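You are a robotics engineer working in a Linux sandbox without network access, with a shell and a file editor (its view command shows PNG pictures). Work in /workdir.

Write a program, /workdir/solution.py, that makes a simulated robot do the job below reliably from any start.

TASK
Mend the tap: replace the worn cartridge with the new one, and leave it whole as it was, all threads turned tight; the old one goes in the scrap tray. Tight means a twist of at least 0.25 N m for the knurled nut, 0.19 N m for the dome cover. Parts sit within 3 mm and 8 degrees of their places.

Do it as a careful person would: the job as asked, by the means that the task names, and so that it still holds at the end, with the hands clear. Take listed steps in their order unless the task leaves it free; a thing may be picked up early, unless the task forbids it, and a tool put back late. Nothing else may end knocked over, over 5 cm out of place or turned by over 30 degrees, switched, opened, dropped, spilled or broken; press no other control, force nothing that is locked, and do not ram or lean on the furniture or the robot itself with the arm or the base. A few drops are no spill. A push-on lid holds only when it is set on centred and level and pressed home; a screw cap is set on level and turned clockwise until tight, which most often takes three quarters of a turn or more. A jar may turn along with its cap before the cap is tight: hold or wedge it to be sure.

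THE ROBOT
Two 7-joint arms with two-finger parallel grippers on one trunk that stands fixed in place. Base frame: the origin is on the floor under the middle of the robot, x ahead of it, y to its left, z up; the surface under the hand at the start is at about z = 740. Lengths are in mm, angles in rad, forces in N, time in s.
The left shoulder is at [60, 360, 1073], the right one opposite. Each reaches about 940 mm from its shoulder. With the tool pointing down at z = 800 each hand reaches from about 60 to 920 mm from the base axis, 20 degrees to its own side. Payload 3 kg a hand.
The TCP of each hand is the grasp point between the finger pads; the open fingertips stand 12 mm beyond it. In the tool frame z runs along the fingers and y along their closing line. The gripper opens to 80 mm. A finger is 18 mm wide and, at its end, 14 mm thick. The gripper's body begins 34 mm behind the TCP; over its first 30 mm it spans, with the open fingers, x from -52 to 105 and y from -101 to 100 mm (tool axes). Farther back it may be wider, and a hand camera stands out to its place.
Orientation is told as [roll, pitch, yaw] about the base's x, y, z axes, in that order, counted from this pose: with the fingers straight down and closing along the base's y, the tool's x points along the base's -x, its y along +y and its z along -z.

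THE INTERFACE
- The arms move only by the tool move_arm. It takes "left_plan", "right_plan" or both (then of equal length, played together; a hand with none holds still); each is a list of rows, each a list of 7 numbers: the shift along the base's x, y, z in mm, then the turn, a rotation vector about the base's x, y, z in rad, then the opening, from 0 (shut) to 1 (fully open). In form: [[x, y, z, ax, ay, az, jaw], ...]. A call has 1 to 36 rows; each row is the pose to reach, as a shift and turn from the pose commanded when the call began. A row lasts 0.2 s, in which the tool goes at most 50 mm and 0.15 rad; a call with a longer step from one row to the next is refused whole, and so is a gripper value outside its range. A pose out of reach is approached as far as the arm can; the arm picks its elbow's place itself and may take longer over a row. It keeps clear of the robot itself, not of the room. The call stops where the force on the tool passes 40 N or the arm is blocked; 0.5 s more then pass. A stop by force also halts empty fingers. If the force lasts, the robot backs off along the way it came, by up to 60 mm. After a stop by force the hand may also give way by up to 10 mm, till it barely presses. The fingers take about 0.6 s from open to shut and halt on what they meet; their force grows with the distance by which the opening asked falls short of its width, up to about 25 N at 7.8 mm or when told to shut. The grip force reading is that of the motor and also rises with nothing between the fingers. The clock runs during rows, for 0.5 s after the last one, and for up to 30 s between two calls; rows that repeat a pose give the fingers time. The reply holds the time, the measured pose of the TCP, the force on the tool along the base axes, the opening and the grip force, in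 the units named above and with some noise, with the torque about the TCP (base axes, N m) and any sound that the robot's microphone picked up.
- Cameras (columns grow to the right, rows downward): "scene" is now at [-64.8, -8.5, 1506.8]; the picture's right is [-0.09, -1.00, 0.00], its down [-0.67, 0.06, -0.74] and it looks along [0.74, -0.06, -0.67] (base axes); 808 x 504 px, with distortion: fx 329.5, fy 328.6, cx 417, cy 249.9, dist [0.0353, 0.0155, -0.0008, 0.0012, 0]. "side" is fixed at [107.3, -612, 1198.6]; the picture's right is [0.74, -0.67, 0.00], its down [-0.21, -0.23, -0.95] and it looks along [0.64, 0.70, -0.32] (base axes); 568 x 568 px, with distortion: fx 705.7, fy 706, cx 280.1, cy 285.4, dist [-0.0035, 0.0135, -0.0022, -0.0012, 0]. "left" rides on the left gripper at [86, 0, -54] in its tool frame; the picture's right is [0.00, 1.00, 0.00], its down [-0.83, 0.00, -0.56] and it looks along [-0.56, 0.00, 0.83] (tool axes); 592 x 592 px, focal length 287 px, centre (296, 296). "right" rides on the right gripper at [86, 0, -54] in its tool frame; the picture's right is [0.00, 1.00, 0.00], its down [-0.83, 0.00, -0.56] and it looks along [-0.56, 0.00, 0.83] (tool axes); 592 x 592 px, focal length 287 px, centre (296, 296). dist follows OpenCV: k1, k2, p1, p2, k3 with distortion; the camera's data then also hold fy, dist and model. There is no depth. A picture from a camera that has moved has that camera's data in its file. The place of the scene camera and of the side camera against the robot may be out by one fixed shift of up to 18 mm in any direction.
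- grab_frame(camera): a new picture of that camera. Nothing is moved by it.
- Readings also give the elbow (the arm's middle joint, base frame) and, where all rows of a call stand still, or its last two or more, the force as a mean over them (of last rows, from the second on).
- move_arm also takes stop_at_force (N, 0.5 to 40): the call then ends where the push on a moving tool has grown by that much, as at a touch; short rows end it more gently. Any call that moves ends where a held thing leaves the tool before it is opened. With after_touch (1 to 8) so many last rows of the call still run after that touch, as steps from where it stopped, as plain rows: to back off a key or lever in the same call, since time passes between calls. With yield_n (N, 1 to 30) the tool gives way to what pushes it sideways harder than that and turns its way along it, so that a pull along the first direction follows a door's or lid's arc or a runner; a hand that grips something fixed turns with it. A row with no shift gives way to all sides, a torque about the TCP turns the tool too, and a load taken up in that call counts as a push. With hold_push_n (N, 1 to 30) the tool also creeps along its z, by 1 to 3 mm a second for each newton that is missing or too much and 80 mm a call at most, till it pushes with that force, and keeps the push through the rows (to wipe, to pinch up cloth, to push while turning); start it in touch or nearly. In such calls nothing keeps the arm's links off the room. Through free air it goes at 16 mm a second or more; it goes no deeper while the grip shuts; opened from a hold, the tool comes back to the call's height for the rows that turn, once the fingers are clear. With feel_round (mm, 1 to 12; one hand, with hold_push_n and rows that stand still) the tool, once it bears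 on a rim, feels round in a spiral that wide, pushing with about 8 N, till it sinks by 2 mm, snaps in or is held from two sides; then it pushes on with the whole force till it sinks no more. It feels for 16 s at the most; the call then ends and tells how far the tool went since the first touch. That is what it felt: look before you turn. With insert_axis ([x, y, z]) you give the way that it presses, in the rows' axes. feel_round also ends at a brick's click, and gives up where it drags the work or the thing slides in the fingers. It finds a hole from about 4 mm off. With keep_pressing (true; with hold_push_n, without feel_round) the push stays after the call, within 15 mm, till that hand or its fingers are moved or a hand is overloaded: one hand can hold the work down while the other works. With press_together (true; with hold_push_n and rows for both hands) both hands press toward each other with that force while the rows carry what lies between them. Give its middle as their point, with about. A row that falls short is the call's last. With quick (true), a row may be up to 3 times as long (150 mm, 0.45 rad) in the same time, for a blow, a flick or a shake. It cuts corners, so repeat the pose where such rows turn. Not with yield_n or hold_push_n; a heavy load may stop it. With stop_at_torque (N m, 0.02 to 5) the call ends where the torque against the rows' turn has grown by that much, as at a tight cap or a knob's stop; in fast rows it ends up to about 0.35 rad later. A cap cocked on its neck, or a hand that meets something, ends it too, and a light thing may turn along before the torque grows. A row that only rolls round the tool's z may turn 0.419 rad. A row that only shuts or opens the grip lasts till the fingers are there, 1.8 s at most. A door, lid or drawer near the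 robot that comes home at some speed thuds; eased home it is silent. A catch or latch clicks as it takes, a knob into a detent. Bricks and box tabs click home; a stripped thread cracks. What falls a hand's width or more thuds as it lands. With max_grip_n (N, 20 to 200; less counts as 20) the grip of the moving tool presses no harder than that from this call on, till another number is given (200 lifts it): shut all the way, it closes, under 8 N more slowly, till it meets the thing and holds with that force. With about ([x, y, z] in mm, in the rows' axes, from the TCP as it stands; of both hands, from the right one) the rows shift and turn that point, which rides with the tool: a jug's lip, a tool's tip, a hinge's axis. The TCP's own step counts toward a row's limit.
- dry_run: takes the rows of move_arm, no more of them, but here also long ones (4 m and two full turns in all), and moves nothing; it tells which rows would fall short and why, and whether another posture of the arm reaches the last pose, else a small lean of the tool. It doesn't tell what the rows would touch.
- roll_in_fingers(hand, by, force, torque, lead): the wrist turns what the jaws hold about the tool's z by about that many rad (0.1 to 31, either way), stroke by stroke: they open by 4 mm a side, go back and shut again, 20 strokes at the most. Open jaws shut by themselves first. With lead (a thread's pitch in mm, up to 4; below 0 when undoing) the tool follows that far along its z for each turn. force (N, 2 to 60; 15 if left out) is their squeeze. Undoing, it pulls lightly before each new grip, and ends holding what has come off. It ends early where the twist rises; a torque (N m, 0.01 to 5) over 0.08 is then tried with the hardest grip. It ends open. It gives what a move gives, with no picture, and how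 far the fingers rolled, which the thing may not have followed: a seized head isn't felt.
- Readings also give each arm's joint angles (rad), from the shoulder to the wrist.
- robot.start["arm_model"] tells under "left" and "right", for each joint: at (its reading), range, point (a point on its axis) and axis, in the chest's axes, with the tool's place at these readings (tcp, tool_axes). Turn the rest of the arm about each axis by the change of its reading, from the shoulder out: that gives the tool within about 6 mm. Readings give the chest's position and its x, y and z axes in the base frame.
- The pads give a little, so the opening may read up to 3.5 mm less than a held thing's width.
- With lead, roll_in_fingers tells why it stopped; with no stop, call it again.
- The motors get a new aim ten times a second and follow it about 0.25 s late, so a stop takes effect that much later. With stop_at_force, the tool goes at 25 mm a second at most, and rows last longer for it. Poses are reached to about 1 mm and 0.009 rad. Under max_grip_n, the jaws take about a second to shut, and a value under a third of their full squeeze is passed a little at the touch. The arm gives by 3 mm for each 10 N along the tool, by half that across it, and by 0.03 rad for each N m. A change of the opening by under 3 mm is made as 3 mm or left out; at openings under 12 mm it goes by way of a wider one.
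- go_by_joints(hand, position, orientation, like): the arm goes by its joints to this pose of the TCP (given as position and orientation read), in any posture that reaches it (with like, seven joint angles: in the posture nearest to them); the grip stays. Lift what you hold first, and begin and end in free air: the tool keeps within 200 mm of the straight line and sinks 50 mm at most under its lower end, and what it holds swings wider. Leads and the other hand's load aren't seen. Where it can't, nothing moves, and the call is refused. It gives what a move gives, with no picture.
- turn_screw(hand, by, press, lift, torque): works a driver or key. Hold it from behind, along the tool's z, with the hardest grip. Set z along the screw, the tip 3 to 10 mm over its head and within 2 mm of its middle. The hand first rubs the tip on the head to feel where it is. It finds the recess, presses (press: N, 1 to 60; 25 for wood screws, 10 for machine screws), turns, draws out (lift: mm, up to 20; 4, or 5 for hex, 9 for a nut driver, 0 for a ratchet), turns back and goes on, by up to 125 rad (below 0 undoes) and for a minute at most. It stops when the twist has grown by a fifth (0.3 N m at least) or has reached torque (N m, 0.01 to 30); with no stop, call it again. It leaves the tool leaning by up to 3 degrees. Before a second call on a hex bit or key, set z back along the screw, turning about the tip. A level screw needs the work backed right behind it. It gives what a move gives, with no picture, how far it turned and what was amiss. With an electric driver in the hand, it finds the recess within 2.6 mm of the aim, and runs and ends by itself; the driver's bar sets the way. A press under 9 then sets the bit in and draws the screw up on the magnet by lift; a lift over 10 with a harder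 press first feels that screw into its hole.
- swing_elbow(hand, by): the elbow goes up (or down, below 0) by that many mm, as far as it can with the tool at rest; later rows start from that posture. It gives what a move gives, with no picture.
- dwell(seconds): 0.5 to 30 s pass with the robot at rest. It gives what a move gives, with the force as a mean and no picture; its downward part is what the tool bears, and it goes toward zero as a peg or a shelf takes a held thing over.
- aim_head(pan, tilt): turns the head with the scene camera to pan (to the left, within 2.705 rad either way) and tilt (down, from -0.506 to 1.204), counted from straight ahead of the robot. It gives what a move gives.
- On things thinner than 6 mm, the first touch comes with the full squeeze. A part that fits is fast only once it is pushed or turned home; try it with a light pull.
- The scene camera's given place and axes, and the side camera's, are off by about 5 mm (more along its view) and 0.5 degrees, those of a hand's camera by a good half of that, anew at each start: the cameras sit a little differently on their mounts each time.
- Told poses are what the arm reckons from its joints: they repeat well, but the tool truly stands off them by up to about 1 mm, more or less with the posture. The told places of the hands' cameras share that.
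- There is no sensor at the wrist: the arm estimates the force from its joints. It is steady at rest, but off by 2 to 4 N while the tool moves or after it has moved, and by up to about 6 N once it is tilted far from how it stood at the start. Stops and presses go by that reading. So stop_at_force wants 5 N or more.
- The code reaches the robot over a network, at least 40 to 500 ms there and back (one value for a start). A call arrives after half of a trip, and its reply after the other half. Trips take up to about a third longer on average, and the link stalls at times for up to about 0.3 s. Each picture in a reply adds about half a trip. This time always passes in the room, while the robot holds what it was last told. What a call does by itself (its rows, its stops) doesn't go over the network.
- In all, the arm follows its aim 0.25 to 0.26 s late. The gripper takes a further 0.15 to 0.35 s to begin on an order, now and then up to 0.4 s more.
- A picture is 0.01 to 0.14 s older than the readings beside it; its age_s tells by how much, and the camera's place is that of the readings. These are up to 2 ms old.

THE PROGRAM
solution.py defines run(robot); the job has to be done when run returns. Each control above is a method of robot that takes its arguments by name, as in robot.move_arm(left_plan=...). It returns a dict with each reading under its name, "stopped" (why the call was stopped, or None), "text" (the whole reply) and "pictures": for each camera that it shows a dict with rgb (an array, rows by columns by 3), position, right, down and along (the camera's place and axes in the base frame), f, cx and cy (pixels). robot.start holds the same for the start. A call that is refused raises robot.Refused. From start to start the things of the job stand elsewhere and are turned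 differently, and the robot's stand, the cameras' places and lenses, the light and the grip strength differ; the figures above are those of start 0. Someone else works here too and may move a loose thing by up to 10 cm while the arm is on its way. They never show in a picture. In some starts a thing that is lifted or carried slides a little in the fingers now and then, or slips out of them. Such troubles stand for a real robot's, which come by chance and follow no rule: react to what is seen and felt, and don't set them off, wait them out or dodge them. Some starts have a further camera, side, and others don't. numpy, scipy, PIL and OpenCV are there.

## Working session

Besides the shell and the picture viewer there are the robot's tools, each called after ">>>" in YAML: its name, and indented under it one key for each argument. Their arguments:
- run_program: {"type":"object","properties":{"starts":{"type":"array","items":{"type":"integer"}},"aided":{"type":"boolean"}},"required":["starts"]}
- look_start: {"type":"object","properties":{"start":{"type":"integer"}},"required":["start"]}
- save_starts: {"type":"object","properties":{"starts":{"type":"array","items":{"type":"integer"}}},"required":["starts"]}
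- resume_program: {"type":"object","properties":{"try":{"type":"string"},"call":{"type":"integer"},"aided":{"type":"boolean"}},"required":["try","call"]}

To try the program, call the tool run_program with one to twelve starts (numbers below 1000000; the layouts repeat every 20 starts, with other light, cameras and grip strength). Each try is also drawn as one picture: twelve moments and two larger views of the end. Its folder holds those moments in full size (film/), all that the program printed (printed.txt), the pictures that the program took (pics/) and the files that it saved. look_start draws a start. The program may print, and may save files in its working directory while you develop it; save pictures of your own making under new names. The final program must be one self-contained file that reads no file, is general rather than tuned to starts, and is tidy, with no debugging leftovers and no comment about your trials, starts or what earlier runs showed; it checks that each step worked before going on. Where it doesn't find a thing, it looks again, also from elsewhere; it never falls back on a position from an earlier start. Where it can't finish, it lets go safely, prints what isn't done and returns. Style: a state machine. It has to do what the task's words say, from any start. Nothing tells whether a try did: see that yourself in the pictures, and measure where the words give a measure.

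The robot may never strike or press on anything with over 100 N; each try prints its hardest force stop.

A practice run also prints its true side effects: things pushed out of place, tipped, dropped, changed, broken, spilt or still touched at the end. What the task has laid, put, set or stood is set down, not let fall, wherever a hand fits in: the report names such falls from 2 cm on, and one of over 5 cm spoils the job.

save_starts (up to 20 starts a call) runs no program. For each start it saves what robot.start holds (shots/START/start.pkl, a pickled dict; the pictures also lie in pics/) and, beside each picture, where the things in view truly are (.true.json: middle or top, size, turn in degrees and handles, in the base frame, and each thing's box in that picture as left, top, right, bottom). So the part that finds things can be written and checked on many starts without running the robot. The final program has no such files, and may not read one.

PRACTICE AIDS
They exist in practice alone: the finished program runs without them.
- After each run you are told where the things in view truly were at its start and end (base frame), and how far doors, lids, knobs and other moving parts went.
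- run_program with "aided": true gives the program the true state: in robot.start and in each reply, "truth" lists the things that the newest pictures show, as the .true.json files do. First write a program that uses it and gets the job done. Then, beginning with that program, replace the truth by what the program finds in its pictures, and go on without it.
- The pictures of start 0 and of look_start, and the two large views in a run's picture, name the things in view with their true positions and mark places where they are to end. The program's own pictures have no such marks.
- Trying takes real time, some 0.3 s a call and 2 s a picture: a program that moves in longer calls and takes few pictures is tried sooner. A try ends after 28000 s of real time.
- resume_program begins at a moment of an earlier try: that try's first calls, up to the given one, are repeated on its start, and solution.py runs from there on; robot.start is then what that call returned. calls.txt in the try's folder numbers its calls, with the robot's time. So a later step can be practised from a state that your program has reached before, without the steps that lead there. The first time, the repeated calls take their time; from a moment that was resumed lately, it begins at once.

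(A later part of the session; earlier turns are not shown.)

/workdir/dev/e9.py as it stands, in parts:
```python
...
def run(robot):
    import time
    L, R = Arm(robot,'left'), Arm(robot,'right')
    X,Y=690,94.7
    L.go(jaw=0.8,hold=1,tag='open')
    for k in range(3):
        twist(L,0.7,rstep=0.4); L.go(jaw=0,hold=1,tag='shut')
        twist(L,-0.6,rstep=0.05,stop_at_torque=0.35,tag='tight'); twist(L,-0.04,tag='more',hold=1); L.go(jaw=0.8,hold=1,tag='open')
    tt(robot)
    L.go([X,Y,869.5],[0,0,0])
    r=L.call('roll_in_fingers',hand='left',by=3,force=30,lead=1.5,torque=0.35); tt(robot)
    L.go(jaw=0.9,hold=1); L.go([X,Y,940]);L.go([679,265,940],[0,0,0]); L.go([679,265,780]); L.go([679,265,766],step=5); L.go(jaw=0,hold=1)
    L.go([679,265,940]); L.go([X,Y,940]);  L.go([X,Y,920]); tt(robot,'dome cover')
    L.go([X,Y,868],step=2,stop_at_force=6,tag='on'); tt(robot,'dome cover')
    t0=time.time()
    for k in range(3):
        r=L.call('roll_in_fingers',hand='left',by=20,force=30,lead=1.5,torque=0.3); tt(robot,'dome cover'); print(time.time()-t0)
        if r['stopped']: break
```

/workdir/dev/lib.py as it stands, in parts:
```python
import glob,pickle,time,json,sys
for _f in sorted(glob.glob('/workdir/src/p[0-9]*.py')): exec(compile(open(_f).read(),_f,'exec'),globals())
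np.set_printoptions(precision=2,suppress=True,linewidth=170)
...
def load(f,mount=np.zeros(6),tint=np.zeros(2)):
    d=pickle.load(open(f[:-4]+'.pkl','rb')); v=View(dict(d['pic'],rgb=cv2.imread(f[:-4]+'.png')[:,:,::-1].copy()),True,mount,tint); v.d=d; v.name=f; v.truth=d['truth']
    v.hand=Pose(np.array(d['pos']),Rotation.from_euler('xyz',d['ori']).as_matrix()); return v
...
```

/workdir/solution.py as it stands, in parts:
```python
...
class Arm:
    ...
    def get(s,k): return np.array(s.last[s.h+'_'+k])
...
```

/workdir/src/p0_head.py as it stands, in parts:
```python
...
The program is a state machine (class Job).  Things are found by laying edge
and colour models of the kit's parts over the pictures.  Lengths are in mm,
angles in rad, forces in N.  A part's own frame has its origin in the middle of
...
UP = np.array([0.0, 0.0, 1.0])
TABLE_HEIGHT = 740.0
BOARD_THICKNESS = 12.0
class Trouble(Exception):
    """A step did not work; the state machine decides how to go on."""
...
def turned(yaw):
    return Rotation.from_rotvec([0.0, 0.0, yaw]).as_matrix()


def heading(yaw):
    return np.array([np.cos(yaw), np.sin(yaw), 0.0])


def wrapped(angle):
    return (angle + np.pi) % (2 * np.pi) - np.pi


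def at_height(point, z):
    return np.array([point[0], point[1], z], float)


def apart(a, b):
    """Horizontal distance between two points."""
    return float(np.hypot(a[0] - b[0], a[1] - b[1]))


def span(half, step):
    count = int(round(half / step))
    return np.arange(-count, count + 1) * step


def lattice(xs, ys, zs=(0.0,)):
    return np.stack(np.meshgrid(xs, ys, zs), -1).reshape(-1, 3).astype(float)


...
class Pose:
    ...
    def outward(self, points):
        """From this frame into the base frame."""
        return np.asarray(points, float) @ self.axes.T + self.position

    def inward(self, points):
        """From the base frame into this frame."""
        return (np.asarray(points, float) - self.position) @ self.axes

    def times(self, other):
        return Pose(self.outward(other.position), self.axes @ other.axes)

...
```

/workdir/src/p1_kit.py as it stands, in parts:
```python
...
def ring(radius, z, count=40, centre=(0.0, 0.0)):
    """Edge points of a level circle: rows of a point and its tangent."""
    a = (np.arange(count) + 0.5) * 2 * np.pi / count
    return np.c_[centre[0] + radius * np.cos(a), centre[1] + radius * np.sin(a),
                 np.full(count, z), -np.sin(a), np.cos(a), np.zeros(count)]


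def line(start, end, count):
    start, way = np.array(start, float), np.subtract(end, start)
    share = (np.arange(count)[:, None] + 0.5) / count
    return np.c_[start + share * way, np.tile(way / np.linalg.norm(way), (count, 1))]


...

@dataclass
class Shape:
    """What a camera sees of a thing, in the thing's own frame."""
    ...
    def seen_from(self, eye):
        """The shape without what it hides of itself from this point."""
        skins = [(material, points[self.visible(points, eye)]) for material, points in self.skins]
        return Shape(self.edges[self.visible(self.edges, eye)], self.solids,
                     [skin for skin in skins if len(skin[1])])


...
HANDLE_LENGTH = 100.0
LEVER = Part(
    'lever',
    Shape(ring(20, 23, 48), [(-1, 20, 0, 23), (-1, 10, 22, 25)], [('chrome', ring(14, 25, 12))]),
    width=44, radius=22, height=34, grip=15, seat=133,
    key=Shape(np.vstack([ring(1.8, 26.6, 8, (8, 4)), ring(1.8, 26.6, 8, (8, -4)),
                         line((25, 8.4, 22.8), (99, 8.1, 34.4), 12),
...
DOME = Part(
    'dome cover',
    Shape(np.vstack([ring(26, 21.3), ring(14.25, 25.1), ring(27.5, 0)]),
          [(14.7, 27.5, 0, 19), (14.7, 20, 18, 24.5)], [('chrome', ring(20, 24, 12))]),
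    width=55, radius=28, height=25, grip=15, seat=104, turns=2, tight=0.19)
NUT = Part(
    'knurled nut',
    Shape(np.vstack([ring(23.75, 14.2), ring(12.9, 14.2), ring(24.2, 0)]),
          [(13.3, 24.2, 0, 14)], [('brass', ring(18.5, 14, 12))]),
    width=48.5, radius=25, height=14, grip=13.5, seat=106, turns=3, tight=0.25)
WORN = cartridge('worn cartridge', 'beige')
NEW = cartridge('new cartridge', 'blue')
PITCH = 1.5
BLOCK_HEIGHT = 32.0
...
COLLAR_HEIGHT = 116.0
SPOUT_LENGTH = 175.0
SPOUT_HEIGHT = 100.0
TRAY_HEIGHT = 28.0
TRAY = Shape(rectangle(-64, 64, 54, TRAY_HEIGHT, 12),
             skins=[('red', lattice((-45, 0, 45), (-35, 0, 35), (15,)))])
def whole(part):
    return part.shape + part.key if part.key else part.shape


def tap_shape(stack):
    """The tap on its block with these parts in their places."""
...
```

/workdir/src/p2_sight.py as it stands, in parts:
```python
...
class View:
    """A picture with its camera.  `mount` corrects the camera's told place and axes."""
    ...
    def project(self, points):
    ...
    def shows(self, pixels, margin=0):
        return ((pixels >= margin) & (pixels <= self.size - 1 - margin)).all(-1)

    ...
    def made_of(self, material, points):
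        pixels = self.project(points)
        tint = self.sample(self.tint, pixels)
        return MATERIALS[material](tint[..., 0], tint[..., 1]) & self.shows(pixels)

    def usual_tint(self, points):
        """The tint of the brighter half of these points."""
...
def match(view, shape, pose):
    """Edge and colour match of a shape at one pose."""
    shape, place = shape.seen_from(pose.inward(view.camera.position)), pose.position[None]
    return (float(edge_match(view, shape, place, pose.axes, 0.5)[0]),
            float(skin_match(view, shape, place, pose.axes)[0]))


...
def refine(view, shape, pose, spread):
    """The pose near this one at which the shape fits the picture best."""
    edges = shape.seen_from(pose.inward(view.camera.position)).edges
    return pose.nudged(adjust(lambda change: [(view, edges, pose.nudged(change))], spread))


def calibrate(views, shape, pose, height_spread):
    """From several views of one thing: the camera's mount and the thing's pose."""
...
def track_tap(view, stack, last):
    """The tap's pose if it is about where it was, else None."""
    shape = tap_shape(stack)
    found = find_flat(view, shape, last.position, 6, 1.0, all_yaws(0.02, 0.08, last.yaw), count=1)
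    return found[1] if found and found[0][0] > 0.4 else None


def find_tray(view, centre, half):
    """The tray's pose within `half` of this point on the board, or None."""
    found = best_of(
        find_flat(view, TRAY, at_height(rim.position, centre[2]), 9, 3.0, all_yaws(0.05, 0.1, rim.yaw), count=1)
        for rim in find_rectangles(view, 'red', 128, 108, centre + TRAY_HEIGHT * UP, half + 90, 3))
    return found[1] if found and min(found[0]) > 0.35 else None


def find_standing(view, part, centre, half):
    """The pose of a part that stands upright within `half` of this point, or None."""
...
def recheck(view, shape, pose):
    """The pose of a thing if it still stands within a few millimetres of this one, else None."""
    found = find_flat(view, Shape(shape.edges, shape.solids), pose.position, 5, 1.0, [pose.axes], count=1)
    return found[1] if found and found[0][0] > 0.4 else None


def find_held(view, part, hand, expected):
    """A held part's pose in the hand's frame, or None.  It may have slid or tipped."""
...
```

```bash
cd /workdir && python - <<'E'
s=open('src/p1_kit.py').read()
s=s.replace("""    Shape(ring(20, 23, 48), [(-1, 20, 0, 23), (-1, 10, 22, 25)], [('chrome', ring(14, 25, 12))]),""","""    Shape(np.vstack([ring(20, 23, 48), ring(21.8, 0)]), [(-1, 20, 0, 23), (-1, 21.8, 0, 8), (-1, 10, 22, 25)],
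          [('chrome', ring(14, 25, 12))]),""")
open('src/p1_kit.py','w').write(s)
E
cat > src/p3_arm.py <<'E'

# ---------------------------------------------------------------------- arms

FULL_OPENING = 80.0
FINGERTIP = 12.0            # beyond the TCP
CAMERA_BEHIND = 86.0        # the hand's x axis points from its camera to its fingers
EASY_REACH = 780.0          # from the shoulder, with the tool pointing down


def hand_axes(yaw, lean=0.0):
    return turned(yaw) @ Rotation.from_rotvec([0.0, lean, 0.0]).as_matrix()


class Arm:
    """One arm with its camera.  It keeps track of the pose that was last commanded."""

    def __init__(self, robot, side):
        self.robot, self.side, self.reply = robot, side, robot.start
        model = robot.start['arm_model'][side]
        self.shoulder = (np.array(robot.start['chest position'])
                         + np.array(model['point'][0]) @ np.array(robot.start['chest axes']))
        low, high = model['range'][-1]
        self.wrist_middle = np.sign(model['axis'][-1][2]) * (low + high) / 2
        self.wrist_play = (high - low) / 2 - 0.25
        self.opening_asked = FULL_OPENING
        self.lean = 0.0
        self.mount, self.board_tint, self.calibrated = np.zeros(6), np.zeros(2), False
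        self.adopt_pose()

    def reading(self, name):
        return np.array(self.reply[f'{self.side}_{name}'], float)

    @property
    def pose(self):
        return Pose(self.reading('position'), Rotation.from_euler('xyz', self.reading('orientation')).as_matrix())

    @property
    def opening(self):
        return float(self.reading('opening'))

    @property
    def push(self):
        """The upward force on the tool."""
        return float(self.reading('force')[2])

    @property
    def twist(self):
        return float(self.reading('moment')[2])

    def heard(self, *sounds):
        return any(f'heard: {sound}' in self.reply['text'] for sound in sounds)

    def adopt_pose(self):
        self.aim = self.pose
        closing = self.aim.axes[:, 1]
        self.yaw = self.wrist_yaw(np.arctan2(-closing[0], closing[1]), self.aim.position)

    def easy_yaw(self, point):
        """The yaw in the middle of what the wrist allows over this point."""
        return np.arctan2(*(point - self.shoulder)[1::-1]) + self.wrist_middle

    def wrist_yaw(self, yaw, point):
        middle = self.easy_yaw(point)
        return middle + wrapped(yaw - middle)

    def stretch(self, point):
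        return apart(point, self.shoulder)

    def rows(self, poses):
        return [[*map(float, pose.position - self.aim.position),
                 *map(float, Rotation.from_matrix(pose.axes @ self.aim.axes.T).as_rotvec()),
                 self.opening_asked / FULL_OPENING] for pose in poses]

    def way(self, to, yaw, lean, step, turn):
        angle = abs(yaw - self.yaw) + abs(lean - self.lean)
        count = int(max(1, np.ceil(np.linalg.norm(to - self.aim.position) / step), np.ceil(angle / turn - 1e-6)))
        return [Pose(self.aim.position + share * (to - self.aim.position),
                     hand_axes(self.yaw + share * (yaw - self.yaw), self.lean + share * (lean - self.lean)))
                for share in np.arange(1, count + 1) / count], angle / count

    def can_reach(self, point, yaw, via_height, lean=0.0):
        """Whether the hand can come down on this pose from that height."""
        if abs(yaw - self.easy_yaw(point)) > self.wrist_play or self.stretch(point) > EASY_REACH + 20:
            return False
        poses = self.way(at_height(point, via_height), yaw, lean, 400, 1.0)[0]
        rows = self.rows(poses + [Pose(point, hand_axes(yaw, lean))])
        return 'every row is in reach' in self.robot.dry_run(**{f'{self.side}_plan': rows})['text']

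    def move(self, to=None, yaw=None, lean=None, opening=None, step=35.0, turn=0.12, rest=0, **options):
        """Go straight to a pose.  Returns why the move was stopped, or None."""
        to = self.aim.position if to is None else np.array(to, float)
        yaw, lean = self.yaw if yaw is None else yaw, self.lean if lean is None else lean
        if opening is not None:
            self.opening_asked = float(np.clip(opening, 0, FULL_OPENING))
        poses, turn = self.way(to, yaw, lean, step, turn)
        poses += poses[-1:] * rest
        per_call = int(min(36, 3.0 / max(turn, 0.01)))
        self.lean = lean
        for first in range(0, len(poses), per_call):
            batch = poses[first:first + per_call]
            self.reply = self.robot.move_arm(**{f'{self.side}_plan': self.rows(batch)}, **options)
            self.aim = batch[-1]
            if self.reply['stopped']:
                self.adopt_pose()
                return self.reply['stopped']
        self.yaw = yaw
        return None

    def shift(self, dz, **options):
        return self.move(self.aim.position + dz * UP, **options)

    def go(self, to=None, yaw=None, **options):
        """Move through free air, and check that the hand got there."""
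        stopped = self.move(to, yaw, **options)
        miss = np.linalg.norm(self.pose.position - self.aim.position)
        if miss > 1.5:
            goal, yaw = self.aim.position, self.yaw
            self.adopt_pose()
            if miss < 15:
                stopped = self.move(goal, yaw)
            miss = np.linalg.norm(self.pose.position - goal)
        if stopped or miss > 4:
            raise Trouble(f'the {self.side} hand did not get where it should')

    def set_fingers(self, opening, **options):
        self.move(opening=opening, rest=1, **options)

    def feel_in(self, radius):
        """Feel round under a light push till the held part sinks in."""
        self.reply = self.robot.move_arm(**{f'{self.side}_plan': self.rows([self.aim] * 4)},
                                         hold_push_n=8, feel_round=radius)
        self.adopt_pose()

    def look(self):
        picture = self.robot.grab_frame(camera=self.side)['pictures'][self.side]
        return View(picture, True, self.mount, self.board_tint)


def clearance(obstacles, point, yaw, opening):
    """The least gap between a hand that points down and posts given as rows of x, y, radius, top."""
    local = (np.c_[obstacles[:, :2], obstacles[:, 3]] - point) @ turned(yaw)
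    gaps = []
    for back, front, half_width, underside in ((-105, 52, 101, 34), (-10, 10, opening / 2 + 24, 8),
                                               (-9, 9, opening / 2 + 15, -FINGERTIP)):
        ahead = np.maximum(np.maximum(back - local[:, 0], local[:, 0] - front), 0)
        aside = np.maximum(abs(local[:, 1]) - half_width, 0)
        gaps.append(np.maximum(np.hypot(ahead, aside) - obstacles[:, 2], underside - local[:, 2]).min())
    return float(min(gaps))

E
cat > src/p4_job.py <<'E'

# ------------------------------------------------------------------- the job

class State(Enum):
    FIND_TAP = auto()
    MEASURE = auto()
    FIND_KIT = auto()
    CHOOSE = auto()
    TAKE_OFF = auto()
    PUT_DOWN = auto()
    PICK_UP = auto()
    SEAT = auto()
    FASTEN = auto()
    RECOVER = auto()
    INSPECT = auto()
    GIVE_UP = auto()
    END = auto()


MENDED = [NEW, NUT, DOME, LEVER]
TRAVEL_HEIGHT = 200.0       # of the TCP above the board: the fingers clear the lever
STROKE = 2.4                # one turn of the wrist on a thread
TROUBLES_ALLOWED = 12


class Job:
    def __init__(self, robot):
        self.robot = robot
        self.arms = [Arm(robot, 'left'), Arm(robot, 'right')]
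        self.arm = self.arms[0]
        self.board = TABLE_HEIGHT + BOARD_THICKNESS
        self.tap = self.tray = None
        self.stack = [WORN, NUT, DOME, LEVER]       # what is on the tap, from the bottom up
        self.loose = {}                             # where the other parts stand
        self.fastened = set()
        self.scrapped = False
        self.part = None                            # the part being worked on
        self.held = None                            # its pose in the hand, while it is held
        self.spot = None                            # where it is to be put down; None for the tray
        self.troubles = []

    def run(self):
        state = State.FIND_TAP
        while state is not State.END:
            try:
                state = getattr(self, state.name.lower())()
            except (Trouble, self.robot.Refused) as trouble:
                print(f'{state.name}: {trouble}')
                self.troubles.append(trouble)
                if state is State.GIVE_UP:
                    state = State.END
                elif len(self.troubles) > TROUBLES_ALLOWED:
                    state = State.GIVE_UP
                else:
                    state = State.RECOVER
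        self.report()

    def report(self):
        missing = [f'the {part.name} is not fast in its place' for part in MENDED if part not in self.fastened]
        if not self.scrapped:
            missing.append('the worn cartridge is not in the scrap tray')
        print('Not done: ' + '; '.join(missing) + '.' if missing else 'The tap is mended.')

    # ---- moving about

    @property
    def travel_height(self):
        hanging = -self.held.position[2] if self.held else 0.0
        return self.board + max(TRAVEL_HEIGHT, hanging + 165)

    def rise(self):
        arm = self.arm
        if arm.aim.position[2] < self.travel_height:
            arm.go(at_height(arm.aim.position, self.travel_height), step=25)

    def travel(self, point, yaw, opening=None):
        """Up, across and down to a pose at or above the travel height."""
        self.rise()
        self.arm.go(at_height(point, max(point[2], self.travel_height)), yaw, lean=0.0, opening=opening)
        if self.held:
            self.check_grip()

    def rest_place(self, arm):
        return np.array([400.0, arm.shoulder[1] * 1.35, self.board + 340])

    def use(self, arm):
        """Make this the working arm; the other one goes out of its way."""
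        for other in self.arms:
            if other is not arm and apart(other.aim.position, self.rest_place(other)) > 10:
                self.arm = other
                self.travel(self.rest_place(other), 0.0)
        self.arm = arm

    def nearest_arm(self, point):
        return min(self.arms, key=lambda arm: arm.stretch(point))

    def obstacles(self, without=None):
        """Posts (x, y, radius, top) that cover everything a hand could run into."""
        def posts(pose, points, radius, height):
            points = pose.outward(np.asarray(points, float)[:, :3])
            return np.c_[points[:, :2], np.full(len(points), radius), np.full(len(points), pose.position[2] + height)]

        top = max([COLLAR_HEIGHT] + [part.seat + part.height for part in self.stack if part is not without])
        found = [posts(self.tap, [(0, 0, 0)], 28, top),
                 posts(self.tap, line((0, 0, 0), (SPOUT_LENGTH, 0, 0), 25), 13, SPOUT_HEIGHT),
                 posts(self.tap, lattice(np.linspace(-48, 78, 14), span(93, 9.3)), 8, BLOCK_HEIGHT)]
        for behind, height in ((110, 50), (125, 110), (145, 170), (165, 220), (182, 270)):
            found.append(posts(self.tap, line((-behind, -600, 0), (-behind, 600, 0), 120), 0, height))
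        if self.tray and without is not TRAY:
            found.append(posts(self.tray, TRAY.edges, 4, TRAY_HEIGHT))
        for part, pose in self.loose.items():
            if part is not without:
                found.append(posts(pose, [(0, 0, 0)], part.radius, part.height))
                if part is LEVER:
                    found.append(posts(pose, line((0, 0, 0), (HANDLE_LENGTH, 0, 0), 12), 10, part.height))
        return np.vstack(found)

    def best_yaw(self, point, opening, yaws=None, without=None):
        """The hand's yaw that reaches this point with most room, or None."""
        arm, obstacles = self.arm, self.obstacles(without)
        yaws = span(np.pi, 0.2) if yaws is None else yaws
        options = []
        for rank, yaw in enumerate(yaws):
            yaw = arm.wrist_yaw(yaw, point)
            room = clearance(obstacles, point, yaw, opening)
            if room > 4:
                options.append((4 * abs(yaw - 0.5 * arm.easy_yaw(point)) - min(room, 25), yaw))
        return next((yaw for _, yaw in sorted(options) if arm.can_reach(point, yaw, self.travel_height)), None)

    # ---- looking

    def look_down(self, point, ahead=CAMERA_BEHIND, higher=0.0, yaw=None):
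        """A view of a point from above, with the TCP `ahead` of it (86 puts the camera right over it)."""
        arm, obstacles = self.arm, self.obstacles()
        height = self.travel_height + higher
        wanted = arm.yaw if yaw is None else yaw
        options = []
        for turn in span(np.pi, 0.3):
            option = arm.wrist_yaw(wanted + turn, point)
            place = at_height(point, height) + ahead * heading(option)
            beyond = max(0.0, arm.stretch(place) - EASY_REACH + 10)
            place = place + beyond * at_height(arm.shoulder - place, 0) / arm.stretch(place)
            if clearance(obstacles, place, option, FULL_OPENING) > 8:
                options.append((abs(option - wanted) + beyond / 10, option, place))
        for _, option, place in sorted(options, key=lambda entry: entry[0]):
            if arm.can_reach(place, option, height):
                self.travel(place, option)
                return arm.look()
        raise Trouble('no place to look from is in reach')

    def look_at_tap(self, yaw=None):
        """Bring the tap's pose up to date, and return the view."""
        for _ in range(3):
            view = self.look_down(self.tap.position, 70, yaw=yaw)
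            pose = track_tap(view, self.stack, self.tap)
            if pose:
                self.tap = Pose(at_height(pose.position, self.board), pose.axes)
                return view
            found = find_tap(self.look_down(self.tap.position, 0, 100), self.stack, self.tap.position, 150)
            if found and found[0][0] > 0.4:
                self.tap = Pose(at_height(found[1].position, self.board), found[1].axes)
        raise Trouble('the tap does not look as it should')

    def search_points(self, last):
        """Where to look for a thing: its last place, then all over the board."""
        points = list(self.tap.outward(lattice((70,), (-330, -110, 110, 330))))
        if last is None:
            return sorted(points, key=lambda point: abs(point[1]))
        return [last.position] + sorted(points, key=lambda point: apart(point, last.position))

    def locate(self, part):
        """Find a loose part, and measure it from straight above."""
        last = self.loose.get(part)
        pose = last and self.measure_loose(part, last.position)
        for point in [] if pose else self.search_points(last):
            self.reach_for(point)
            pose = find_standing(self.look_down(point, 0, 40), part, point, 200)
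            pose = pose and self.measure_loose(part, pose.position)
            if pose:
                break
        if not pose:
            raise Trouble(f'the {part.name} is not to be found')
        self.loose[part] = pose
        return pose

    def reach_for(self, point):
        """Change to the other arm if this point is too far for the working one to look at."""
        if not self.held and self.arm.stretch(point) > EASY_REACH + 60:
            self.use(self.nearest_arm(point))

    def measure_loose(self, part, point):
        for _ in range(3):
            self.reach_for(point)
            view = self.look_down(point)
            pose = find_standing(view, part, point, 120)
            if pose is None or apart(pose.position, view.camera.position) < 14:
                return pose
            point = pose.position
        return None

    def locate_tray(self):
        for point in self.search_points(self.tray):
            for _ in range(2):
                self.reach_for(point)
                pose = find_tray(self.look_down(point, 20, 30), at_height(point, self.board), 250)
                if pose is None:
                    break
                self.tray, seen_at = pose, point
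                point = pose.position
                if apart(point, seen_at) < 120:
                    return
        raise Trouble('the scrap tray is not to be found')

    def free_spot(self, part, arms):
        """A clear place on the board that these arms reach, seen to be bare."""
        obstacles = self.obstacles(part)
        room = HANDLE_LENGTH + 10 if part is LEVER else part.radius + 40
        points = self.tap.outward(lattice(np.arange(0, 170, 20), span(340, 20)))
        points = [point for point in points
                  if (np.hypot(*(obstacles[:, :2] - point[:2]).T) - obstacles[:, 2]).min() > room
                  and abs(self.tap.inward(point)[1]) > 160
                  and all(arm.stretch(point) < EASY_REACH - 20 for arm in arms)]
        points.sort(key=lambda point: apart(point, self.tap.position) + 0.5 * max(arm.stretch(point) for arm in arms))
        view = None
        for point in points:
            patch = point + np.vstack([ring(radius, 0, 24)[:, :3] for radius in (8, 20, 32, 44)])
            if view is None or not view.shows(view.project(patch), 5).all() or apart(point, view.camera.position) > 170:
                view = self.look_down(point, 20, 20)
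            if view.made_of('beige', patch).mean() > 0.97:
                return point
        raise Trouble('there is no free place on the board')

    # ---- states: getting to know the place

    def find_tap(self):
        for view in self.first_views():
            centre = np.array([600.0, 0.0, self.board])
            view.tint -= view.usual_tint(centre + lattice(span(200, 10), span(450, 10)))
            guess = find_tap(view, self.stack, centre, 380)
            if guess is None or guess[0][0] < 0.3:
                continue
            self.use(self.nearest_arm(guess[1].position))
            self.travel(at_height(guess[1].position, self.board + 310), 0.0, FULL_OPENING)
            found = find_tap(self.white_balanced(guess[1].position), self.stack, guess[1].position, 150)
            if found and found[0][0] > 0.45:
                self.tap = found[1]
                return State.MEASURE
        raise Trouble('the tap is not to be found')

    def first_views(self):
        """Views to search for the tap in: from where the cameras are, then from over the table."""
        for arm in self.arms:
            yield arm.look()
        yield View(self.robot.grab_frame(camera='scene')['pictures']['scene'], False)
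        for point in lattice((620, 480), (150, -150, 400, -400), (self.board + 380,)):
            self.use(self.nearest_arm(point))
            self.travel(point, 0.0, FULL_OPENING)
            yield self.arm.look()

    def white_balanced(self, near):
        """A view in which the board beside this point sets the camera's idea of colours."""
        view = self.arm.look()
        tint = view.usual_tint(near + lattice(np.arange(-200, 60, 10), span(330, 10)))
        self.arm.board_tint = self.arm.board_tint + tint
        view.tint -= tint
        return view

    def calibrate_camera(self, height_spread):
        """Find how the working arm's camera sits, by looking at the tap from all round."""
        arm, views = self.arm, []
        middle = arm.easy_yaw(self.tap.position)
        self.look_down(self.tap.position, 0, 110, yaw=middle)
        views.append(self.white_balanced(self.tap.position))
        found = find_tap(views[0], self.stack, self.tap.position, 120)
        if not found or found[0][0] < 0.4:
            raise Trouble('the tap does not look as it should')
        for turn in (1.6, 0.0, -1.2, -2.3):
            self.travel(at_height(found[1].position, self.board + 230) + 40 * heading(middle + turn)
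                        - max(0.0, arm.stretch(self.tap.position) - 720) * heading(middle - arm.wrist_middle),
                        middle - np.sign(arm.wrist_middle) * 0 + turn)
            views.append(arm.look())
        self.fit_camera(views, found[1], height_spread)
        return views

    def fit_camera(self, views, pose, height_spread):
        shape = tap_shape(self.stack)
        self.arm.mount, self.tap = calibrate(views, shape, Pose(at_height(pose.position, self.board), pose.axes)
                                             if height_spread < 1 else pose, height_spread)
        if np.median([match(view, shape, self.tap)[0] for view in views]) < 0.5:
            raise Trouble('the views of the tap do not agree')
        self.arm.calibrated = True

    def measure(self):
        """Calibrate the camera on the tap, and feel how high the board is."""
        arm = self.arm
        views = self.calibrate_camera(10)
        self.board = self.tap.position[2]
        spot = self.free_spot(NUT, [arm]) + FINGERTIP * UP
        yaw = self.best_yaw(spot, 0)
        if yaw is None:
            raise Trouble('there is no room to feel for the board')
        self.travel(spot, yaw, 0)
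        arm.go(spot + 14 * UP)
        for _ in range(3):
            if arm.move(spot - 12 * UP, step=1.5, stop_at_force=6) and self.is_blocked():
                break
        else:
            raise Trouble('the board is not where it seemed to be')
        self.board = arm.pose.position[2] - FINGERTIP
        arm.shift(30, opening=FULL_OPENING)
        self.fit_camera(views, self.tap, 0.3)
        return State.FIND_KIT

    def is_blocked(self):
        """After a stop by force: whether the hand really stands on something."""
        arm = self.arm
        height = arm.pose.position[2]
        arm.shift(-2.5, step=1.5)
        blocked = arm.pose.position[2] > height - 1.0
        arm.shift(2.5 if blocked else 0.0)
        return blocked

    def find_kit(self):
        self.locate(NEW)
        self.locate_tray()
        return State.CHOOSE

    def choose(self):
        """Decide which part is next."""
        if not self.scrapped:
            self.part = self.stack[-1] if self.stack else WORN
            return State.TAKE_OFF if self.stack else State.PICK_UP
        if self.stack and self.stack[-1] not in self.fastened:
            self.part = self.stack[-1]
            return State.FASTEN
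        if len(self.stack) < len(MENDED):
            self.part = MENDED[len(self.stack)]
            return State.PICK_UP
        return State.INSPECT

    def choose_arm(self, start, goal):
        """Take the arm that reaches both points; failing that, one that can bring the part nearer."""
        def effort(arm):
            return max(arm.stretch(start), arm.stretch(goal)) - 30 * arm.calibrated

        able = [arm for arm in self.arms if max(arm.stretch(start), arm.stretch(goal)) < EASY_REACH]
        self.use(min(able, key=effort) if able else self.nearest_arm(start))
        if not self.arm.calibrated and self.arm.stretch(self.tap.position) < EASY_REACH + 60:
            self.calibrate_camera(0.3)
        return bool(able)

    def tray_point(self, arm):
        """A place in the tray, off its middle toward this arm."""
        toward = at_height(arm.shoulder - self.tray.position, 0)
        return self.tray.position + 20 * toward / np.linalg.norm(toward)

    def plan_carry(self, start):
        """Choose the arm and the place for the part that is at this point."""
        if self.part is WORN:
            direct = self.choose_arm(start, self.tray_point(self.nearest_arm(start)))
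            self.spot = None if direct else self.free_spot(WORN, self.arms)
        else:
            self.use(self.nearest_arm(start))
            self.spot = self.free_spot(self.part, [self.arm])

    # ---- holding

    def grip(self, **options):
        """Shut the fingers on the part."""
        self.arm.set_fingers(0, **options)
        if abs(self.arm.opening - self.part.width + 0.5) > 3.5:
            self.let_go()
            raise Trouble(f'the fingers did not close on the {self.part.name}')

    def let_go(self):
        self.arm.set_fingers(self.part.width + 12)
        self.held = None

    def check_grip(self):
        if self.arm.opening < min(self.part.width - 12, 30) and (self.part.width > 30 or self.arm.opening < 5):
            self.loose[self.part] = Pose(at_height(self.arm.aim.position, self.board), np.eye(3))
            self.held = None
            raise Trouble(f'the {self.part.name} has slipped out of the fingers')

    def look_at_held(self):
        """Measure how the part sits in the fingers; True if it sits well enough to be fitted."""
        self.check_grip()
        pose = find_held(self.arm.look(), self.part, self.arm.pose, self.held)
        if pose is None:
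            return False
        self.held = pose
        x, _, z = pose.outward(self.part.grip * UP)
        return pose.tilt < 0.06 and abs(x) < 5 and -5 < z < 2.5

    def take_hold(self, pose):
        self.held = pose.seen_from(self.arm.pose)
        self.loose.pop(self.part, None)

    def seat_pose(self, part):
        return self.tap.times(Pose(part.seat * UP, np.eye(3)))

    def come_round(self, point, yaw):
        """Bring the open fingers down round the part, with the TCP to this point."""
        arm, part = self.arm, self.part
        self.travel(point, yaw, part.width + 16)
        over = part.height - part.grip + FINGERTIP + 6
        if part in self.stack:
            over = max(over, self.board + 150 + FINGERTIP - point[2] if part.key else over)
        arm.go(point + over * UP)
        self.lower_to(point)

    def lower_to(self, point):
        for _ in range(3):
            if not self.arm.move(point, step=4, stop_at_force=10):
                return
            if self.is_blocked():
                break
        raise Trouble(f'something is in the way of the fingers at the {self.part.name}')

    # ---- states: taking the tap apart

    def take_off(self):
        part = self.part
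        self.plan_carry(self.tap.position)
        arm = self.arm
        if part is LEVER:
            yaw = arm.wrist_yaw(self.tap.yaw, self.tap.position)
        else:
            yaw = arm.easy_yaw(self.tap.position) - (STROKE / 2 if part.turns else arm.wrist_middle)
        self.look_at_tap(yaw)
        self.come_round(self.tap.position + (part.seat + part.grip) * UP, yaw)
        if part is LEVER:
            self.pull_off()
        elif part.turns:
            self.unscrew()
        else:
            self.grip()
        self.held = Pose(-part.grip * UP, turned(self.tap.yaw - arm.yaw))
        self.stack.pop()
        self.fastened.discard(part)
        clear = self.board + max([COLLAR_HEIGHT] + [below.seat + below.height for below in self.stack])
        if arm.move(at_height(arm.aim.position, clear + part.grip + 6), step=5, stop_at_force=12):
            arm.move(at_height(arm.aim.position, clear + part.grip + 6), step=5, stop_at_force=18)
        self.look_at_held()
        return State.PUT_DOWN

    def pull_off(self):
        """Pull the lever straight up, harder step by step, till it lets go of the stem."""
        arm = self.arm
        self.grip(max_grip_n=200)
        height, force = arm.pose.position[2], arm.push
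        for _ in range(8):
            arm.shift(2.5, step=1.5)
            if arm.heard('pop') or (arm.pose.position[2] > height + 5 and arm.push > force - 5):
                return
            if arm.pose.position[2] > height + 5:
                break
        arm.move(at_height(arm.aim.position, height), step=1.5)
        self.let_go()
        raise Trouble('the lever does not come off')

    def unscrew(self):
        """Turn the part left stroke by stroke, pulling lightly, till it comes off its thread."""
        arm, part = self.arm, self.part
        start, first_yaw, undone = arm.aim.position, arm.yaw, 0.0
        while undone < 2 * np.pi * (part.turns + 2):
            self.grip(max_grip_n=200)
            height = arm.pose.position[2]
            if undone:
                arm.shift(3.0)
            stopped = arm.shift(PITCH * STROKE / (2 * np.pi), yaw=first_yaw + STROKE, turn=0.4 if undone else 0.2,
                                **({'stop_at_torque': 0.5} if undone else {}))
            undone += max(arm.yaw - first_yaw, 0.5)
            if (stopped or arm.pose.position[2] > height + 2.0) and not arm.shift(6, step=2, stop_at_force=8):
                if arm.pose.position[2] > height + 6:
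                    return
            regrip = start + PITCH * min(undone / (2 * np.pi), part.turns) * UP
            arm.move(regrip)
            self.let_go()
            arm.move(yaw=first_yaw, turn=0.4)
        raise Trouble(f'the {part.name} does not come off its thread')

    def put_down(self):
        arm, part = self.arm, self.part
        if self.spot is None:
            self.locate_tray()
            foot = self.tray_point(arm) + 4 * UP
        else:
            foot = self.spot
        yaw = self.best_yaw(foot - self.held.position[2] * UP, part.width + 12,
                            without=TRAY if self.spot is None else part)
        if yaw is None:
            raise Trouble(f'there is no room to put the {part.name} down')
        self.travel(foot, yaw)
        arm.go(foot + (40 - self.held.position[2]) * UP, step=25)
        self.look_at_held()
        touch = foot - hand_axes(yaw) @ self.held.position
        arm.go(touch + 7 * UP, step=12)
        for _ in range(3):
            if not arm.move(touch - 8 * UP, step=1.2, stop_at_force=6) or self.is_blocked():
                break
        self.check_grip()
        if arm.pose.position[2] > touch[2] + 8:
            raise Trouble(f'something is in the way under the {part.name}')
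        self.loose[part] = Pose(foot, turned(arm.pose.times(self.held).yaw))
        self.let_go()
        self.rise()
        self.scrapped = self.scrapped or self.spot is None
        return State.CHOOSE

    # ---- states: putting it together

    def pick_up(self):
        part = self.part
        pose = self.locate(part)
        if part is WORN:
            self.plan_carry(pose.position)
            direct = False
        else:
            direct = self.choose_arm(pose.position, self.tap.position)
            self.spot = None if direct else self.free_spot(part, self.arms)
        arm = self.arm
        if apart(arm.aim.position, pose.position) > 100:
            pose = self.locate(part)
        point, opening = pose.position + part.grip * UP, part.width + 20
        yaw = self.best_yaw(point, opening, self.grip_yaws(pose) if direct else None, part)
        if yaw is None:
            raise Trouble(f'there is no room for the hand at the {part.name}')
        self.travel(point, yaw, opening)
        arm.go(point + (part.height - part.grip + FINGERTIP + 8) * UP)
        pose = recheck(arm.look(), whole(part), pose)
        if pose is None:
            self.rise()
            return State.PICK_UP
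        point = at_height(pose.position, point[2])
        arm.go(at_height(point, arm.aim.position[2]))
        self.lower_to(point)
        self.grip(max_grip_n=200)
        self.take_hold(pose)
        arm.shift(12, step=6)
        if self.look_at_held() and direct:
            return State.SEAT
        if direct:
            self.spot = pose.position
        return State.PUT_DOWN

    def grip_yaws(self, pose):
        """The hand's yaws on a standing part from which the wrist can turn it the right way for the tap."""
        if self.part is LEVER:
            yaws = pose.yaw + np.array([0.0, 0.3, -0.3, 0.6, -0.6])
        else:
            yaws = span(np.pi, 0.2)
        easy = self.arm.easy_yaw(self.tap.position)
        return [yaw for yaw in yaws if not self.part.key
                or abs(wrapped(yaw + self.tap.yaw - pose.yaw - easy)) < self.arm.wrist_play - 0.1]

    def fitting_yaw(self):
        arm = self.arm
        if self.part.key:
            return arm.wrist_yaw(self.tap.yaw - self.held.yaw, self.tap.position)
        return arm.easy_yaw(self.tap.position) + STROKE / 2

    def seat(self):
        """Lower the held part into its place on the tap."""
        arm, part = self.arm, self.part
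        entry = self.board + (NEW.seat + NEW.height if self.stack else COLLAR_HEIGHT)
        home = self.board + part.seat + PITCH * part.turns + (1 if part is LEVER else 0)
        for _ in range(3):
            self.look_at_tap(self.fitting_yaw())
            self.travel(self.tap.position, self.fitting_yaw())
            arm.go(at_height(self.tap.position, entry + 8 - self.held.position[2]), step=15)
            if not self.look_at_held():
                break
            self.centre_over_tap(entry + 2.5)
            if self.sink(home):
                self.stack.append(part)
                return State.FASTEN
            arm.move(at_height(arm.aim.position, entry + 8 - self.held.position[2]), step=5)
        self.spot = self.free_spot(part, [arm])
        return State.PUT_DOWN

    @property
    def foot(self):
        """The middle of the held part's foot."""
        return self.arm.pose.outward(self.held.position)

    def centre_over_tap(self, height):
        arm = self.arm
        yaw = self.fitting_yaw()
        arm.move(at_height(self.tap.position, height) - hand_axes(yaw) @ self.held.position, yaw, step=3)
        for _ in range(3):
            miss = at_height(self.tap.position - self.foot, 0)
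            if np.linalg.norm(miss) < 0.4:
                break
            arm.move(arm.aim.position + 0.5 * miss)

    def sink(self, home):
        """Lower the part till its foot is at this height, feeling for the way where it catches."""
        arm = self.arm
        for attempt in range(4):
            arm.shift(home - 2.5 - self.foot[2], step=1.5, stop_at_force=8)
            self.check_grip()
            if self.foot[2] < home + 1.8:
                return True
            if attempt < 3 and self.is_blocked():
                arm.feel_in(3)
        return False

    def fasten(self):
        part = self.part
        if part.turns:
            self.screw_on()
        elif part is LEVER:
            self.press_home()
        else:
            self.let_go()
        self.rise()
        if not self.sits_home(part):
            print(f'The {part.name} is not home; it comes off again.')
            return State.TAKE_OFF
        self.fastened.add(part)
        return State.CHOOSE

    def sits_home(self, part):
        """Whether the part is seen at the height and the yaw of its place."""
        view = self.look_at_tap()
        wanted = self.seat_pose(part)
        seen = refine(view, whole(part), wanted, [0.3, 0.3, 3, 0, 0, 0.1 * bool(part.key)])
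        edges, _ = match(view, whole(part), seen)
        return (edges > 0.35 and abs(seen.position[2] - wanted.position[2]) < 2.0
                and abs(wrapped(seen.yaw - wanted.yaw)) < 0.1)

    def released_twist(self):
        """Let go, and tell the twist that the fingers had on the part."""
        holding = self.arm.twist
        self.let_go()
        return holding - self.arm.twist

    def screw_on(self):
        """Run the part down its thread, then turn it tight by small steps and measure the twist."""
        arm, part = self.arm, self.part
        first_yaw = arm.easy_yaw(self.tap.position) + STROKE / 2
        if not self.held:
            self.look_at_tap(first_yaw)
            self.come_round(self.tap.position + (part.seat + part.grip + 2) * UP, first_yaw)
            self.grip()
        top, done = arm.pose.position[2], 0.0
        lowest = self.board + part.seat + part.grip
        while done < 2 * np.pi * (part.turns + 2):
            arm.shift(-1.5, max_grip_n=20)
            before = arm.yaw
            arm.shift(-PITCH * STROKE / (2 * np.pi), yaw=first_yaw - STROKE, turn=0.3, stop_at_torque=0.35)
            done += max(before - arm.yaw, 0.5)
            twist = self.released_twist()
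            arm.move(at_height(self.tap.position, max(top - PITCH * done / (2 * np.pi), lowest)))
            arm.move(yaw=first_yaw, turn=0.4)
            if twist > 0.15:
                break
            self.grip()
        for _ in range(6):
            if twist > 1.4 * part.tight:
                print(f'The {part.name} is tight at {twist:.2f} N m.')
                return
            self.grip(max_grip_n=200)
            idle = arm.twist
            for _ in range(16):
                arm.move(yaw=arm.yaw - 0.03)
                if arm.twist - idle > 1.9 * part.tight:
                    break
            twist = self.released_twist()
            arm.move(yaw=first_yaw)
        raise Trouble(f'the {part.name} does not get tight')

    def press_home(self):
        """Press the lever on to the stem with the shut fingertips till it snaps."""
        arm = self.arm
        snapped = bool(self.held) and arm.heard('snap')
        if self.held:
            self.let_go()
        if snapped:
            return
        top = self.tap.position + (LEVER.seat + 28 + FINGERTIP) * UP
        self.travel(top, arm.yaw, 0)
        arm.go(top + 3 * UP, step=10)
        for _ in range(14):
            stopped = arm.shift(-2, step=1, rest=1)
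            snapped = arm.heard('snap', 'click')
            if snapped or stopped:
                break
        arm.move(top + 20 * UP, step=8)
        if not snapped:
            raise Trouble('the lever did not snap on')

    # ---- states: ending

    def inspect(self):
        self.use(self.arm)
        self.travel(self.rest_place(self.arm), 0.0, FULL_OPENING)
        return State.END

    def recover(self):
        arm = self.arm
        arm.adopt_pose()
        self.rise()
        if not any(arm.calibrated for arm in self.arms):
            return State.FIND_TAP
        if self.held:
            self.spot = self.free_spot(self.part, [arm])
            return State.PUT_DOWN
        return State.CHOOSE if self.tray else State.FIND_KIT

    def give_up(self):
        self.rise()
        return State.END


def run(robot):
    Job(robot).run()
E
sed -i 's/^@dataclass\nclass Part/XX/' src/p1_kit.py && python - <<'E'
s=open('/workdir/src/p1_kit.py').read()
s=s.replace("@dataclass\nclass Part:","@dataclass(eq=False)\nclass Part:").replace("@dataclass\nclass Shape:","@dataclass(eq=False)\nclass Shape:")
open('/workdir/src/p1_kit.py','w').write(s)
s=open('/workdir/src/p0_head.py').read()
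s=s.replace("@dataclass\nclass Pose:","@dataclass(eq=False)\nclass Pose:")
open('/workdir/src/p0_head.py','w').write(s)
s=open('/workdir/src/p4_job.py').read()
s=s.replace("middle - np.sign(arm.wrist_middle) * 0 + turn)","middle + turn)").replace("for turn in (1.6, 0.0, -1.2, -2.3):","for turn in (1.8, 0.6, -0.6, -1.8):")
open('/workdir/src/p4_job.py','w').write(s)
E
cat > dev/hooks.py <<'E'


# ===================== dev hooks (not part of the final program) =====================
import pickle, time, traceback, builtins
_LOG=open('log.txt','w'); _J=[None]; _CALLS=[0]; _T={}; _NOW=[0]; _NP=[0]
def log(*a): builtins.print('%4d %6.1f'%(_CALLS[0],_NOW[0]),*a,file=_LOG,flush=True)
def print(*a): log('PRINT',*a); builtins.print('[%d %.0fs]'%(_CALLS[0],_NOW[0]),*a)
np.set_printoptions(precision=1,suppress=True,linewidth=200)
_TN={'lever':'mixer lever','tap':'old mixer tap','tray':'scrap tray'}
def _tp(name):
    t=_T.get(_TN.get(name,name))
    if not t: return None
    c=np.array(t['centre'],float); a=np.radians(t['yaw']-90)
    c=c-heading(a)*{'lever':39.3,'new cartridge':1.5,'worn cartridge':1.5,'tap':64}.get(name,0); c[2]=t['foot_top_z'][0]; return c,a,t['tilt'],t['_t']
def _err(name,p):
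    t=_tp(name)
    if p is None: return 'None (truth %s)'%(t and (t[0],t[2]),)
    s='%s yaw %.1f tilt %.1f'%(p.position,np.degrees(p.yaw),np.degrees(p.tilt))
    return s if t is None else s+' ERR %s %.1f truetilt %s%s'%(p.position-t[0],np.degrees(wrapped(p.yaw-t[1])),t[2],' stale' if t[3]<_NOW[0]-.01 else '')
class _Spy:
    def __init__(s,r): s.r=r; s.start=r.start; s.Refused=r.Refused
    def __getattr__(s,n):
        f=getattr(s.r,n)
        def g(**k):
            _CALLS[0]+=1; r=f(**k); _NOW[0]=r.get('time_s',_NOW[0])
            if n=='grab_frame':
                for t in r.get('truth') or []:
                    o=_T.get(t['name']); j=_J[0]
                    if o and 'centre' in t and np.linalg.norm(np.subtract(o['centre'],t['centre']))>6 and not (j.part and t['name'].endswith(j.part.name)) and 'shorts' not in t['name']: log('TRUTH MOVED',t['name'],o['centre'],o.get('yaw'),'->',t['centre'],t.get('yaw'),t.get('tilt'))
                    _T[t['name']]=dict(t,_t=_NOW[0])
                j=_J[0]; cam=k['camera']; a=[a for a in j.arms if a.side==cam]
                pickle.dump({'truth':r.get('truth'),'cam':cam,'mount':a[0].mount if a else None,'tint':a[0].board_tint if a else None,'hand':(a[0].pose.position,a[0].pose.axes) if a else None,'part':j.part and j.part.name,'stack':[p.name for p in j.stack],'held':j.held and (j.held.position,j.held.axes),'tap':j.tap and (j.tap.position,j.tap.axes)},open('m%03d.pkl'%_CALLS[0],'wb'))
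                log('   picture',cam)
            elif n=='dry_run':
                if 'every row is in reach' not in r['text']: log('   dry',r['text'][:230].replace('\n',' '))
            else:
                h=k.get('hand') or ('left' if 'left_plan' in k else 'right'); rows=k.get(h+'_plan')
                extra=[l[:110] for l in r['text'].split('\n') if not l.startswith(('left_','right_','time_s','chest','head pan','stops so','left joints','right joints'))]
                log('  ',n[:4],h[0],len(rows or []),np.array(rows[-1][:3]) if rows else '','%.2f'%rows[-1][5] if rows else '',{a:b for a,b in k.items() if 'plan' not in a} or '','->',r[h+'_position'],r[h+'_orientation'],'F',r[h+'_force'],'Mz',r[h+'_moment'][2],'op',r[h+'_opening'],r[h+'_grasp_force'],extra or '')
            return r
        return g
def _wrap(cls,name,after=None,before=None):
    f=getattr(cls,name)
    def g(s,*a,**k):
        if before: before(s,*a)
        r=f(s,*a,**k)
        if after: after(s,r,*a)
        return r
    setattr(cls,name,g)
def _snap(s,n):
    log('STATE',n,s.part and s.part.name,s.arm.side)
    d={k:v for k,v in vars(s).items() if k not in('robot','arms','arm','troubles')}
    def enc(v):
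        if isinstance(v,Part): return ('P',v.name)
        if isinstance(v,Pose): return ('O',v.position,v.axes)
        if isinstance(v,(list,set)): return ('L' if isinstance(v,list) else 'S',[enc(x) for x in v])
        if isinstance(v,dict): return ('D',[(enc(a),enc(b)) for a,b in v.items()])
        return ('V',v)
    pickle.dump({'state':n,'job':enc(d),'arm':s.arms.index(s.arm),'arms':[enc({k:v for k,v in vars(a).items() if k not in('robot','reply')}) for a in s.arms],'replies':[{k:v for k,v in a.reply.items() if k!='pictures'} for a in s.arms]},open('s%03d.pkl'%_CALLS[0],'wb'))
for _s in State:
    if _s is not State.END: _wrap(Job,_s.name.lower(),before=lambda s,n=_s.name:_snap(s,n))
_wrap(Job,'look_at_tap',lambda s,r,*a:log('TAP',_err('tap',s.tap),np.round(match(r,tap_shape(s.stack),s.tap),2).tolist()))
_wrap(Job,'fit_camera',lambda s,r,*a:log('CAL',s.arm.side,s.arm.mount[:3],s.arm.mount[3:]*1000,'board %.1f'%s.board,_err('tap',s.tap),[round(match(v,tap_shape(s.stack),s.tap)[0],2) for v in a[0]]))
_wrap(Job,'locate',lambda s,r,p:log('LOCATE',p.name,_err(p.name,r)))
_wrap(Job,'locate_tray',lambda s,r:log('TRAY',_err('tray',s.tray)))
_wrap(Job,'free_spot',lambda s,r,*a:log('SPOT',r))
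_wrap(Job,'look_at_held',lambda s,r:log('HELD',s.part.name,r,s.held.outward(s.part.grip*UP),'tilt %.1f'%np.degrees(s.held.tilt),'|',_err(s.part.name,s.arm.pose.times(s.held))))
_wrap(Job,'released_twist',lambda s,r:log('TWIST %.2f'%r))
_wrap(Job,'sink',lambda s,r,h:log('SINK',r,'foot',s.foot-at_height(s.tap.position,h)))
def run(robot):
    t0=time.process_time(); spy=_Spy(robot); first=State.FIND_TAP
    if RESUME:
        spy.start=dict(robot.start,**{k:v for k,v in RESUME['replies'][RESUME['arm']].items() if k not in robot.start}); spy.start.setdefault('arm_model',RESUME['model'])
    job=_J[0]=Job(spy)
    if RESUME:
        def dec(v):
            t=v[0]
            if t=='P': return {p.name:p for p in (LEVER,DOME,NUT,WORN,NEW)}[v[1]]
            if t=='O': return Pose(v[1],v[2])
            if t in 'LS': return (list if t=='L' else set)(dec(x) for x in v[1])
            if t=='D': return {dec(a):dec(b) for a,b in v[1]}
            return v[1]
        vars(job).update(dec(RESUME['job'])); job.arm=job.arms[RESUME['arm']]; first=State[RESUME['state']]; _CALLS[0]=RESUME['call']
        for a,d,r in zip(job.arms,RESUME['arms'],RESUME['replies']): vars(a).update(dec(d)); a.reply=r
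    try:
        if EXPERIMENT: first=EXPERIMENT(job,first)
        if first: job.run(first)
    except Exception: print(traceback.format_exc()[-900:])
    log('END cpu %.0f'%(time.process_time()-t0))
RESUME=None; EXPERIMENT=None
E
cat > build.py <<'E'
import sys,glob,pickle,base64
# build.py [dev] [resume runs/X call] [exp file]
a=sys.argv[1:]
s='\n'.join(open(f).read().rstrip('\n')+'\n' for f in sorted(glob.glob('/workdir/src/p[0-9]*.py')))
if a:
    s+=open('/workdir/dev/hooks.py').read()
    if 'resume' in a:
        i=a.index('resume'); d=pickle.load(open('%s/s%03d.pkl'%(a[i+1],int(a[i+2])),'rb')); d['call']=int(a[i+2]); d['model']=pickle.load(open('/workdir/shots/0/start.pkl','rb'))['arm_model']
        s+='import base64\nRESUME=pickle.loads(base64.b64decode(%r))\n'%base64.b64encode(pickle.dumps(d))
    if 'exp' in a: s+=open(a[a.index('exp')+1]).read()
compile(s,'solution.py','exec'); open('/workdir/solution.py','w').write(s); print(len(s.split('\n')),'lines')
E
sed -i 's/    def run(self):\n        state = State.FIND_TAP/XX/' src/p4_job.py && python - <<'E'
s=open('/workdir/src/p4_job.py').read()
s=s.replace("    def run(self):\n        state = State.FIND_TAP\n","    def run(self, state=State.FIND_TAP):\n")
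open('/workdir/src/p4_job.py','w').write(s)
E
python build.py dev && python -c "import solution"; python -m pyflakes solution.py 2>/dev/null | head
```

```text
1502 lines
```

>>> run_program:
  starts: [7]
  aided: true

```text
start 7: the program ran to its end; ended at 920 s after 641 calls; force stops 0; side effects: none; picture: runs/015_start7/film.png
truly, at the start (base frame, mm): new cartridge middle [504.0, 5.0, 788.0], turned 45.0 degrees; dome cover middle [640.0, 195.0, 869.0], turned -90.0 degrees; mixer lever middle [601.0, 195.0, 902.0], turned -90.0 degrees; scrap top [620.0, -135.0, 756.0], turned -90.0 degrees; old mixer tap middle [576.0, 195.0, 810.0], turned -90.0 degrees; tap kit board middle [570.0, 195.0, 746.0], turned -90.0 degrees; scrap tray middle [620.0, -135.0, 766.0], turned -90.0 degrees; tap leaflet middle [881.0, 287.0, 873.0], turned -93.0 degrees
truly, at the end (base frame, mm): new cartridge middle [642.0, 197.0, 866.0], turned -95.0 degrees; dome cover middle [644.0, 196.0, 869.0], turned 11.0 degrees; mixer lever middle [604.0, 200.0, 902.0], turned -95.0 degrees; worn cartridge middle [604.0, -121.0, 792.0], turned -120.0 degrees; scrap top [621.0, -135.0, 756.0], turned -90.0 degrees; folded work shorts middle [602.0, -436.0, 764.0], turned -89.0 degrees; folded work shorts middle [584.0, -450.0, 748.0], turned -91.0 degrees
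[327 517s] The knurled nut is tight at 0.63 N m.
[347 541s] SEAT: the left hand did not get where it should
[350 543s] RECOVER: the dome cover has slipped out of the fingers
[367 559s] SEAT: the left hand did not get where it should
[370 562s] RECOVER: the dome cover has slipped out of the fingers
[596 856s] The dome cover is tight at 0.34 N m.
[641 920s] The tap is mended.
```

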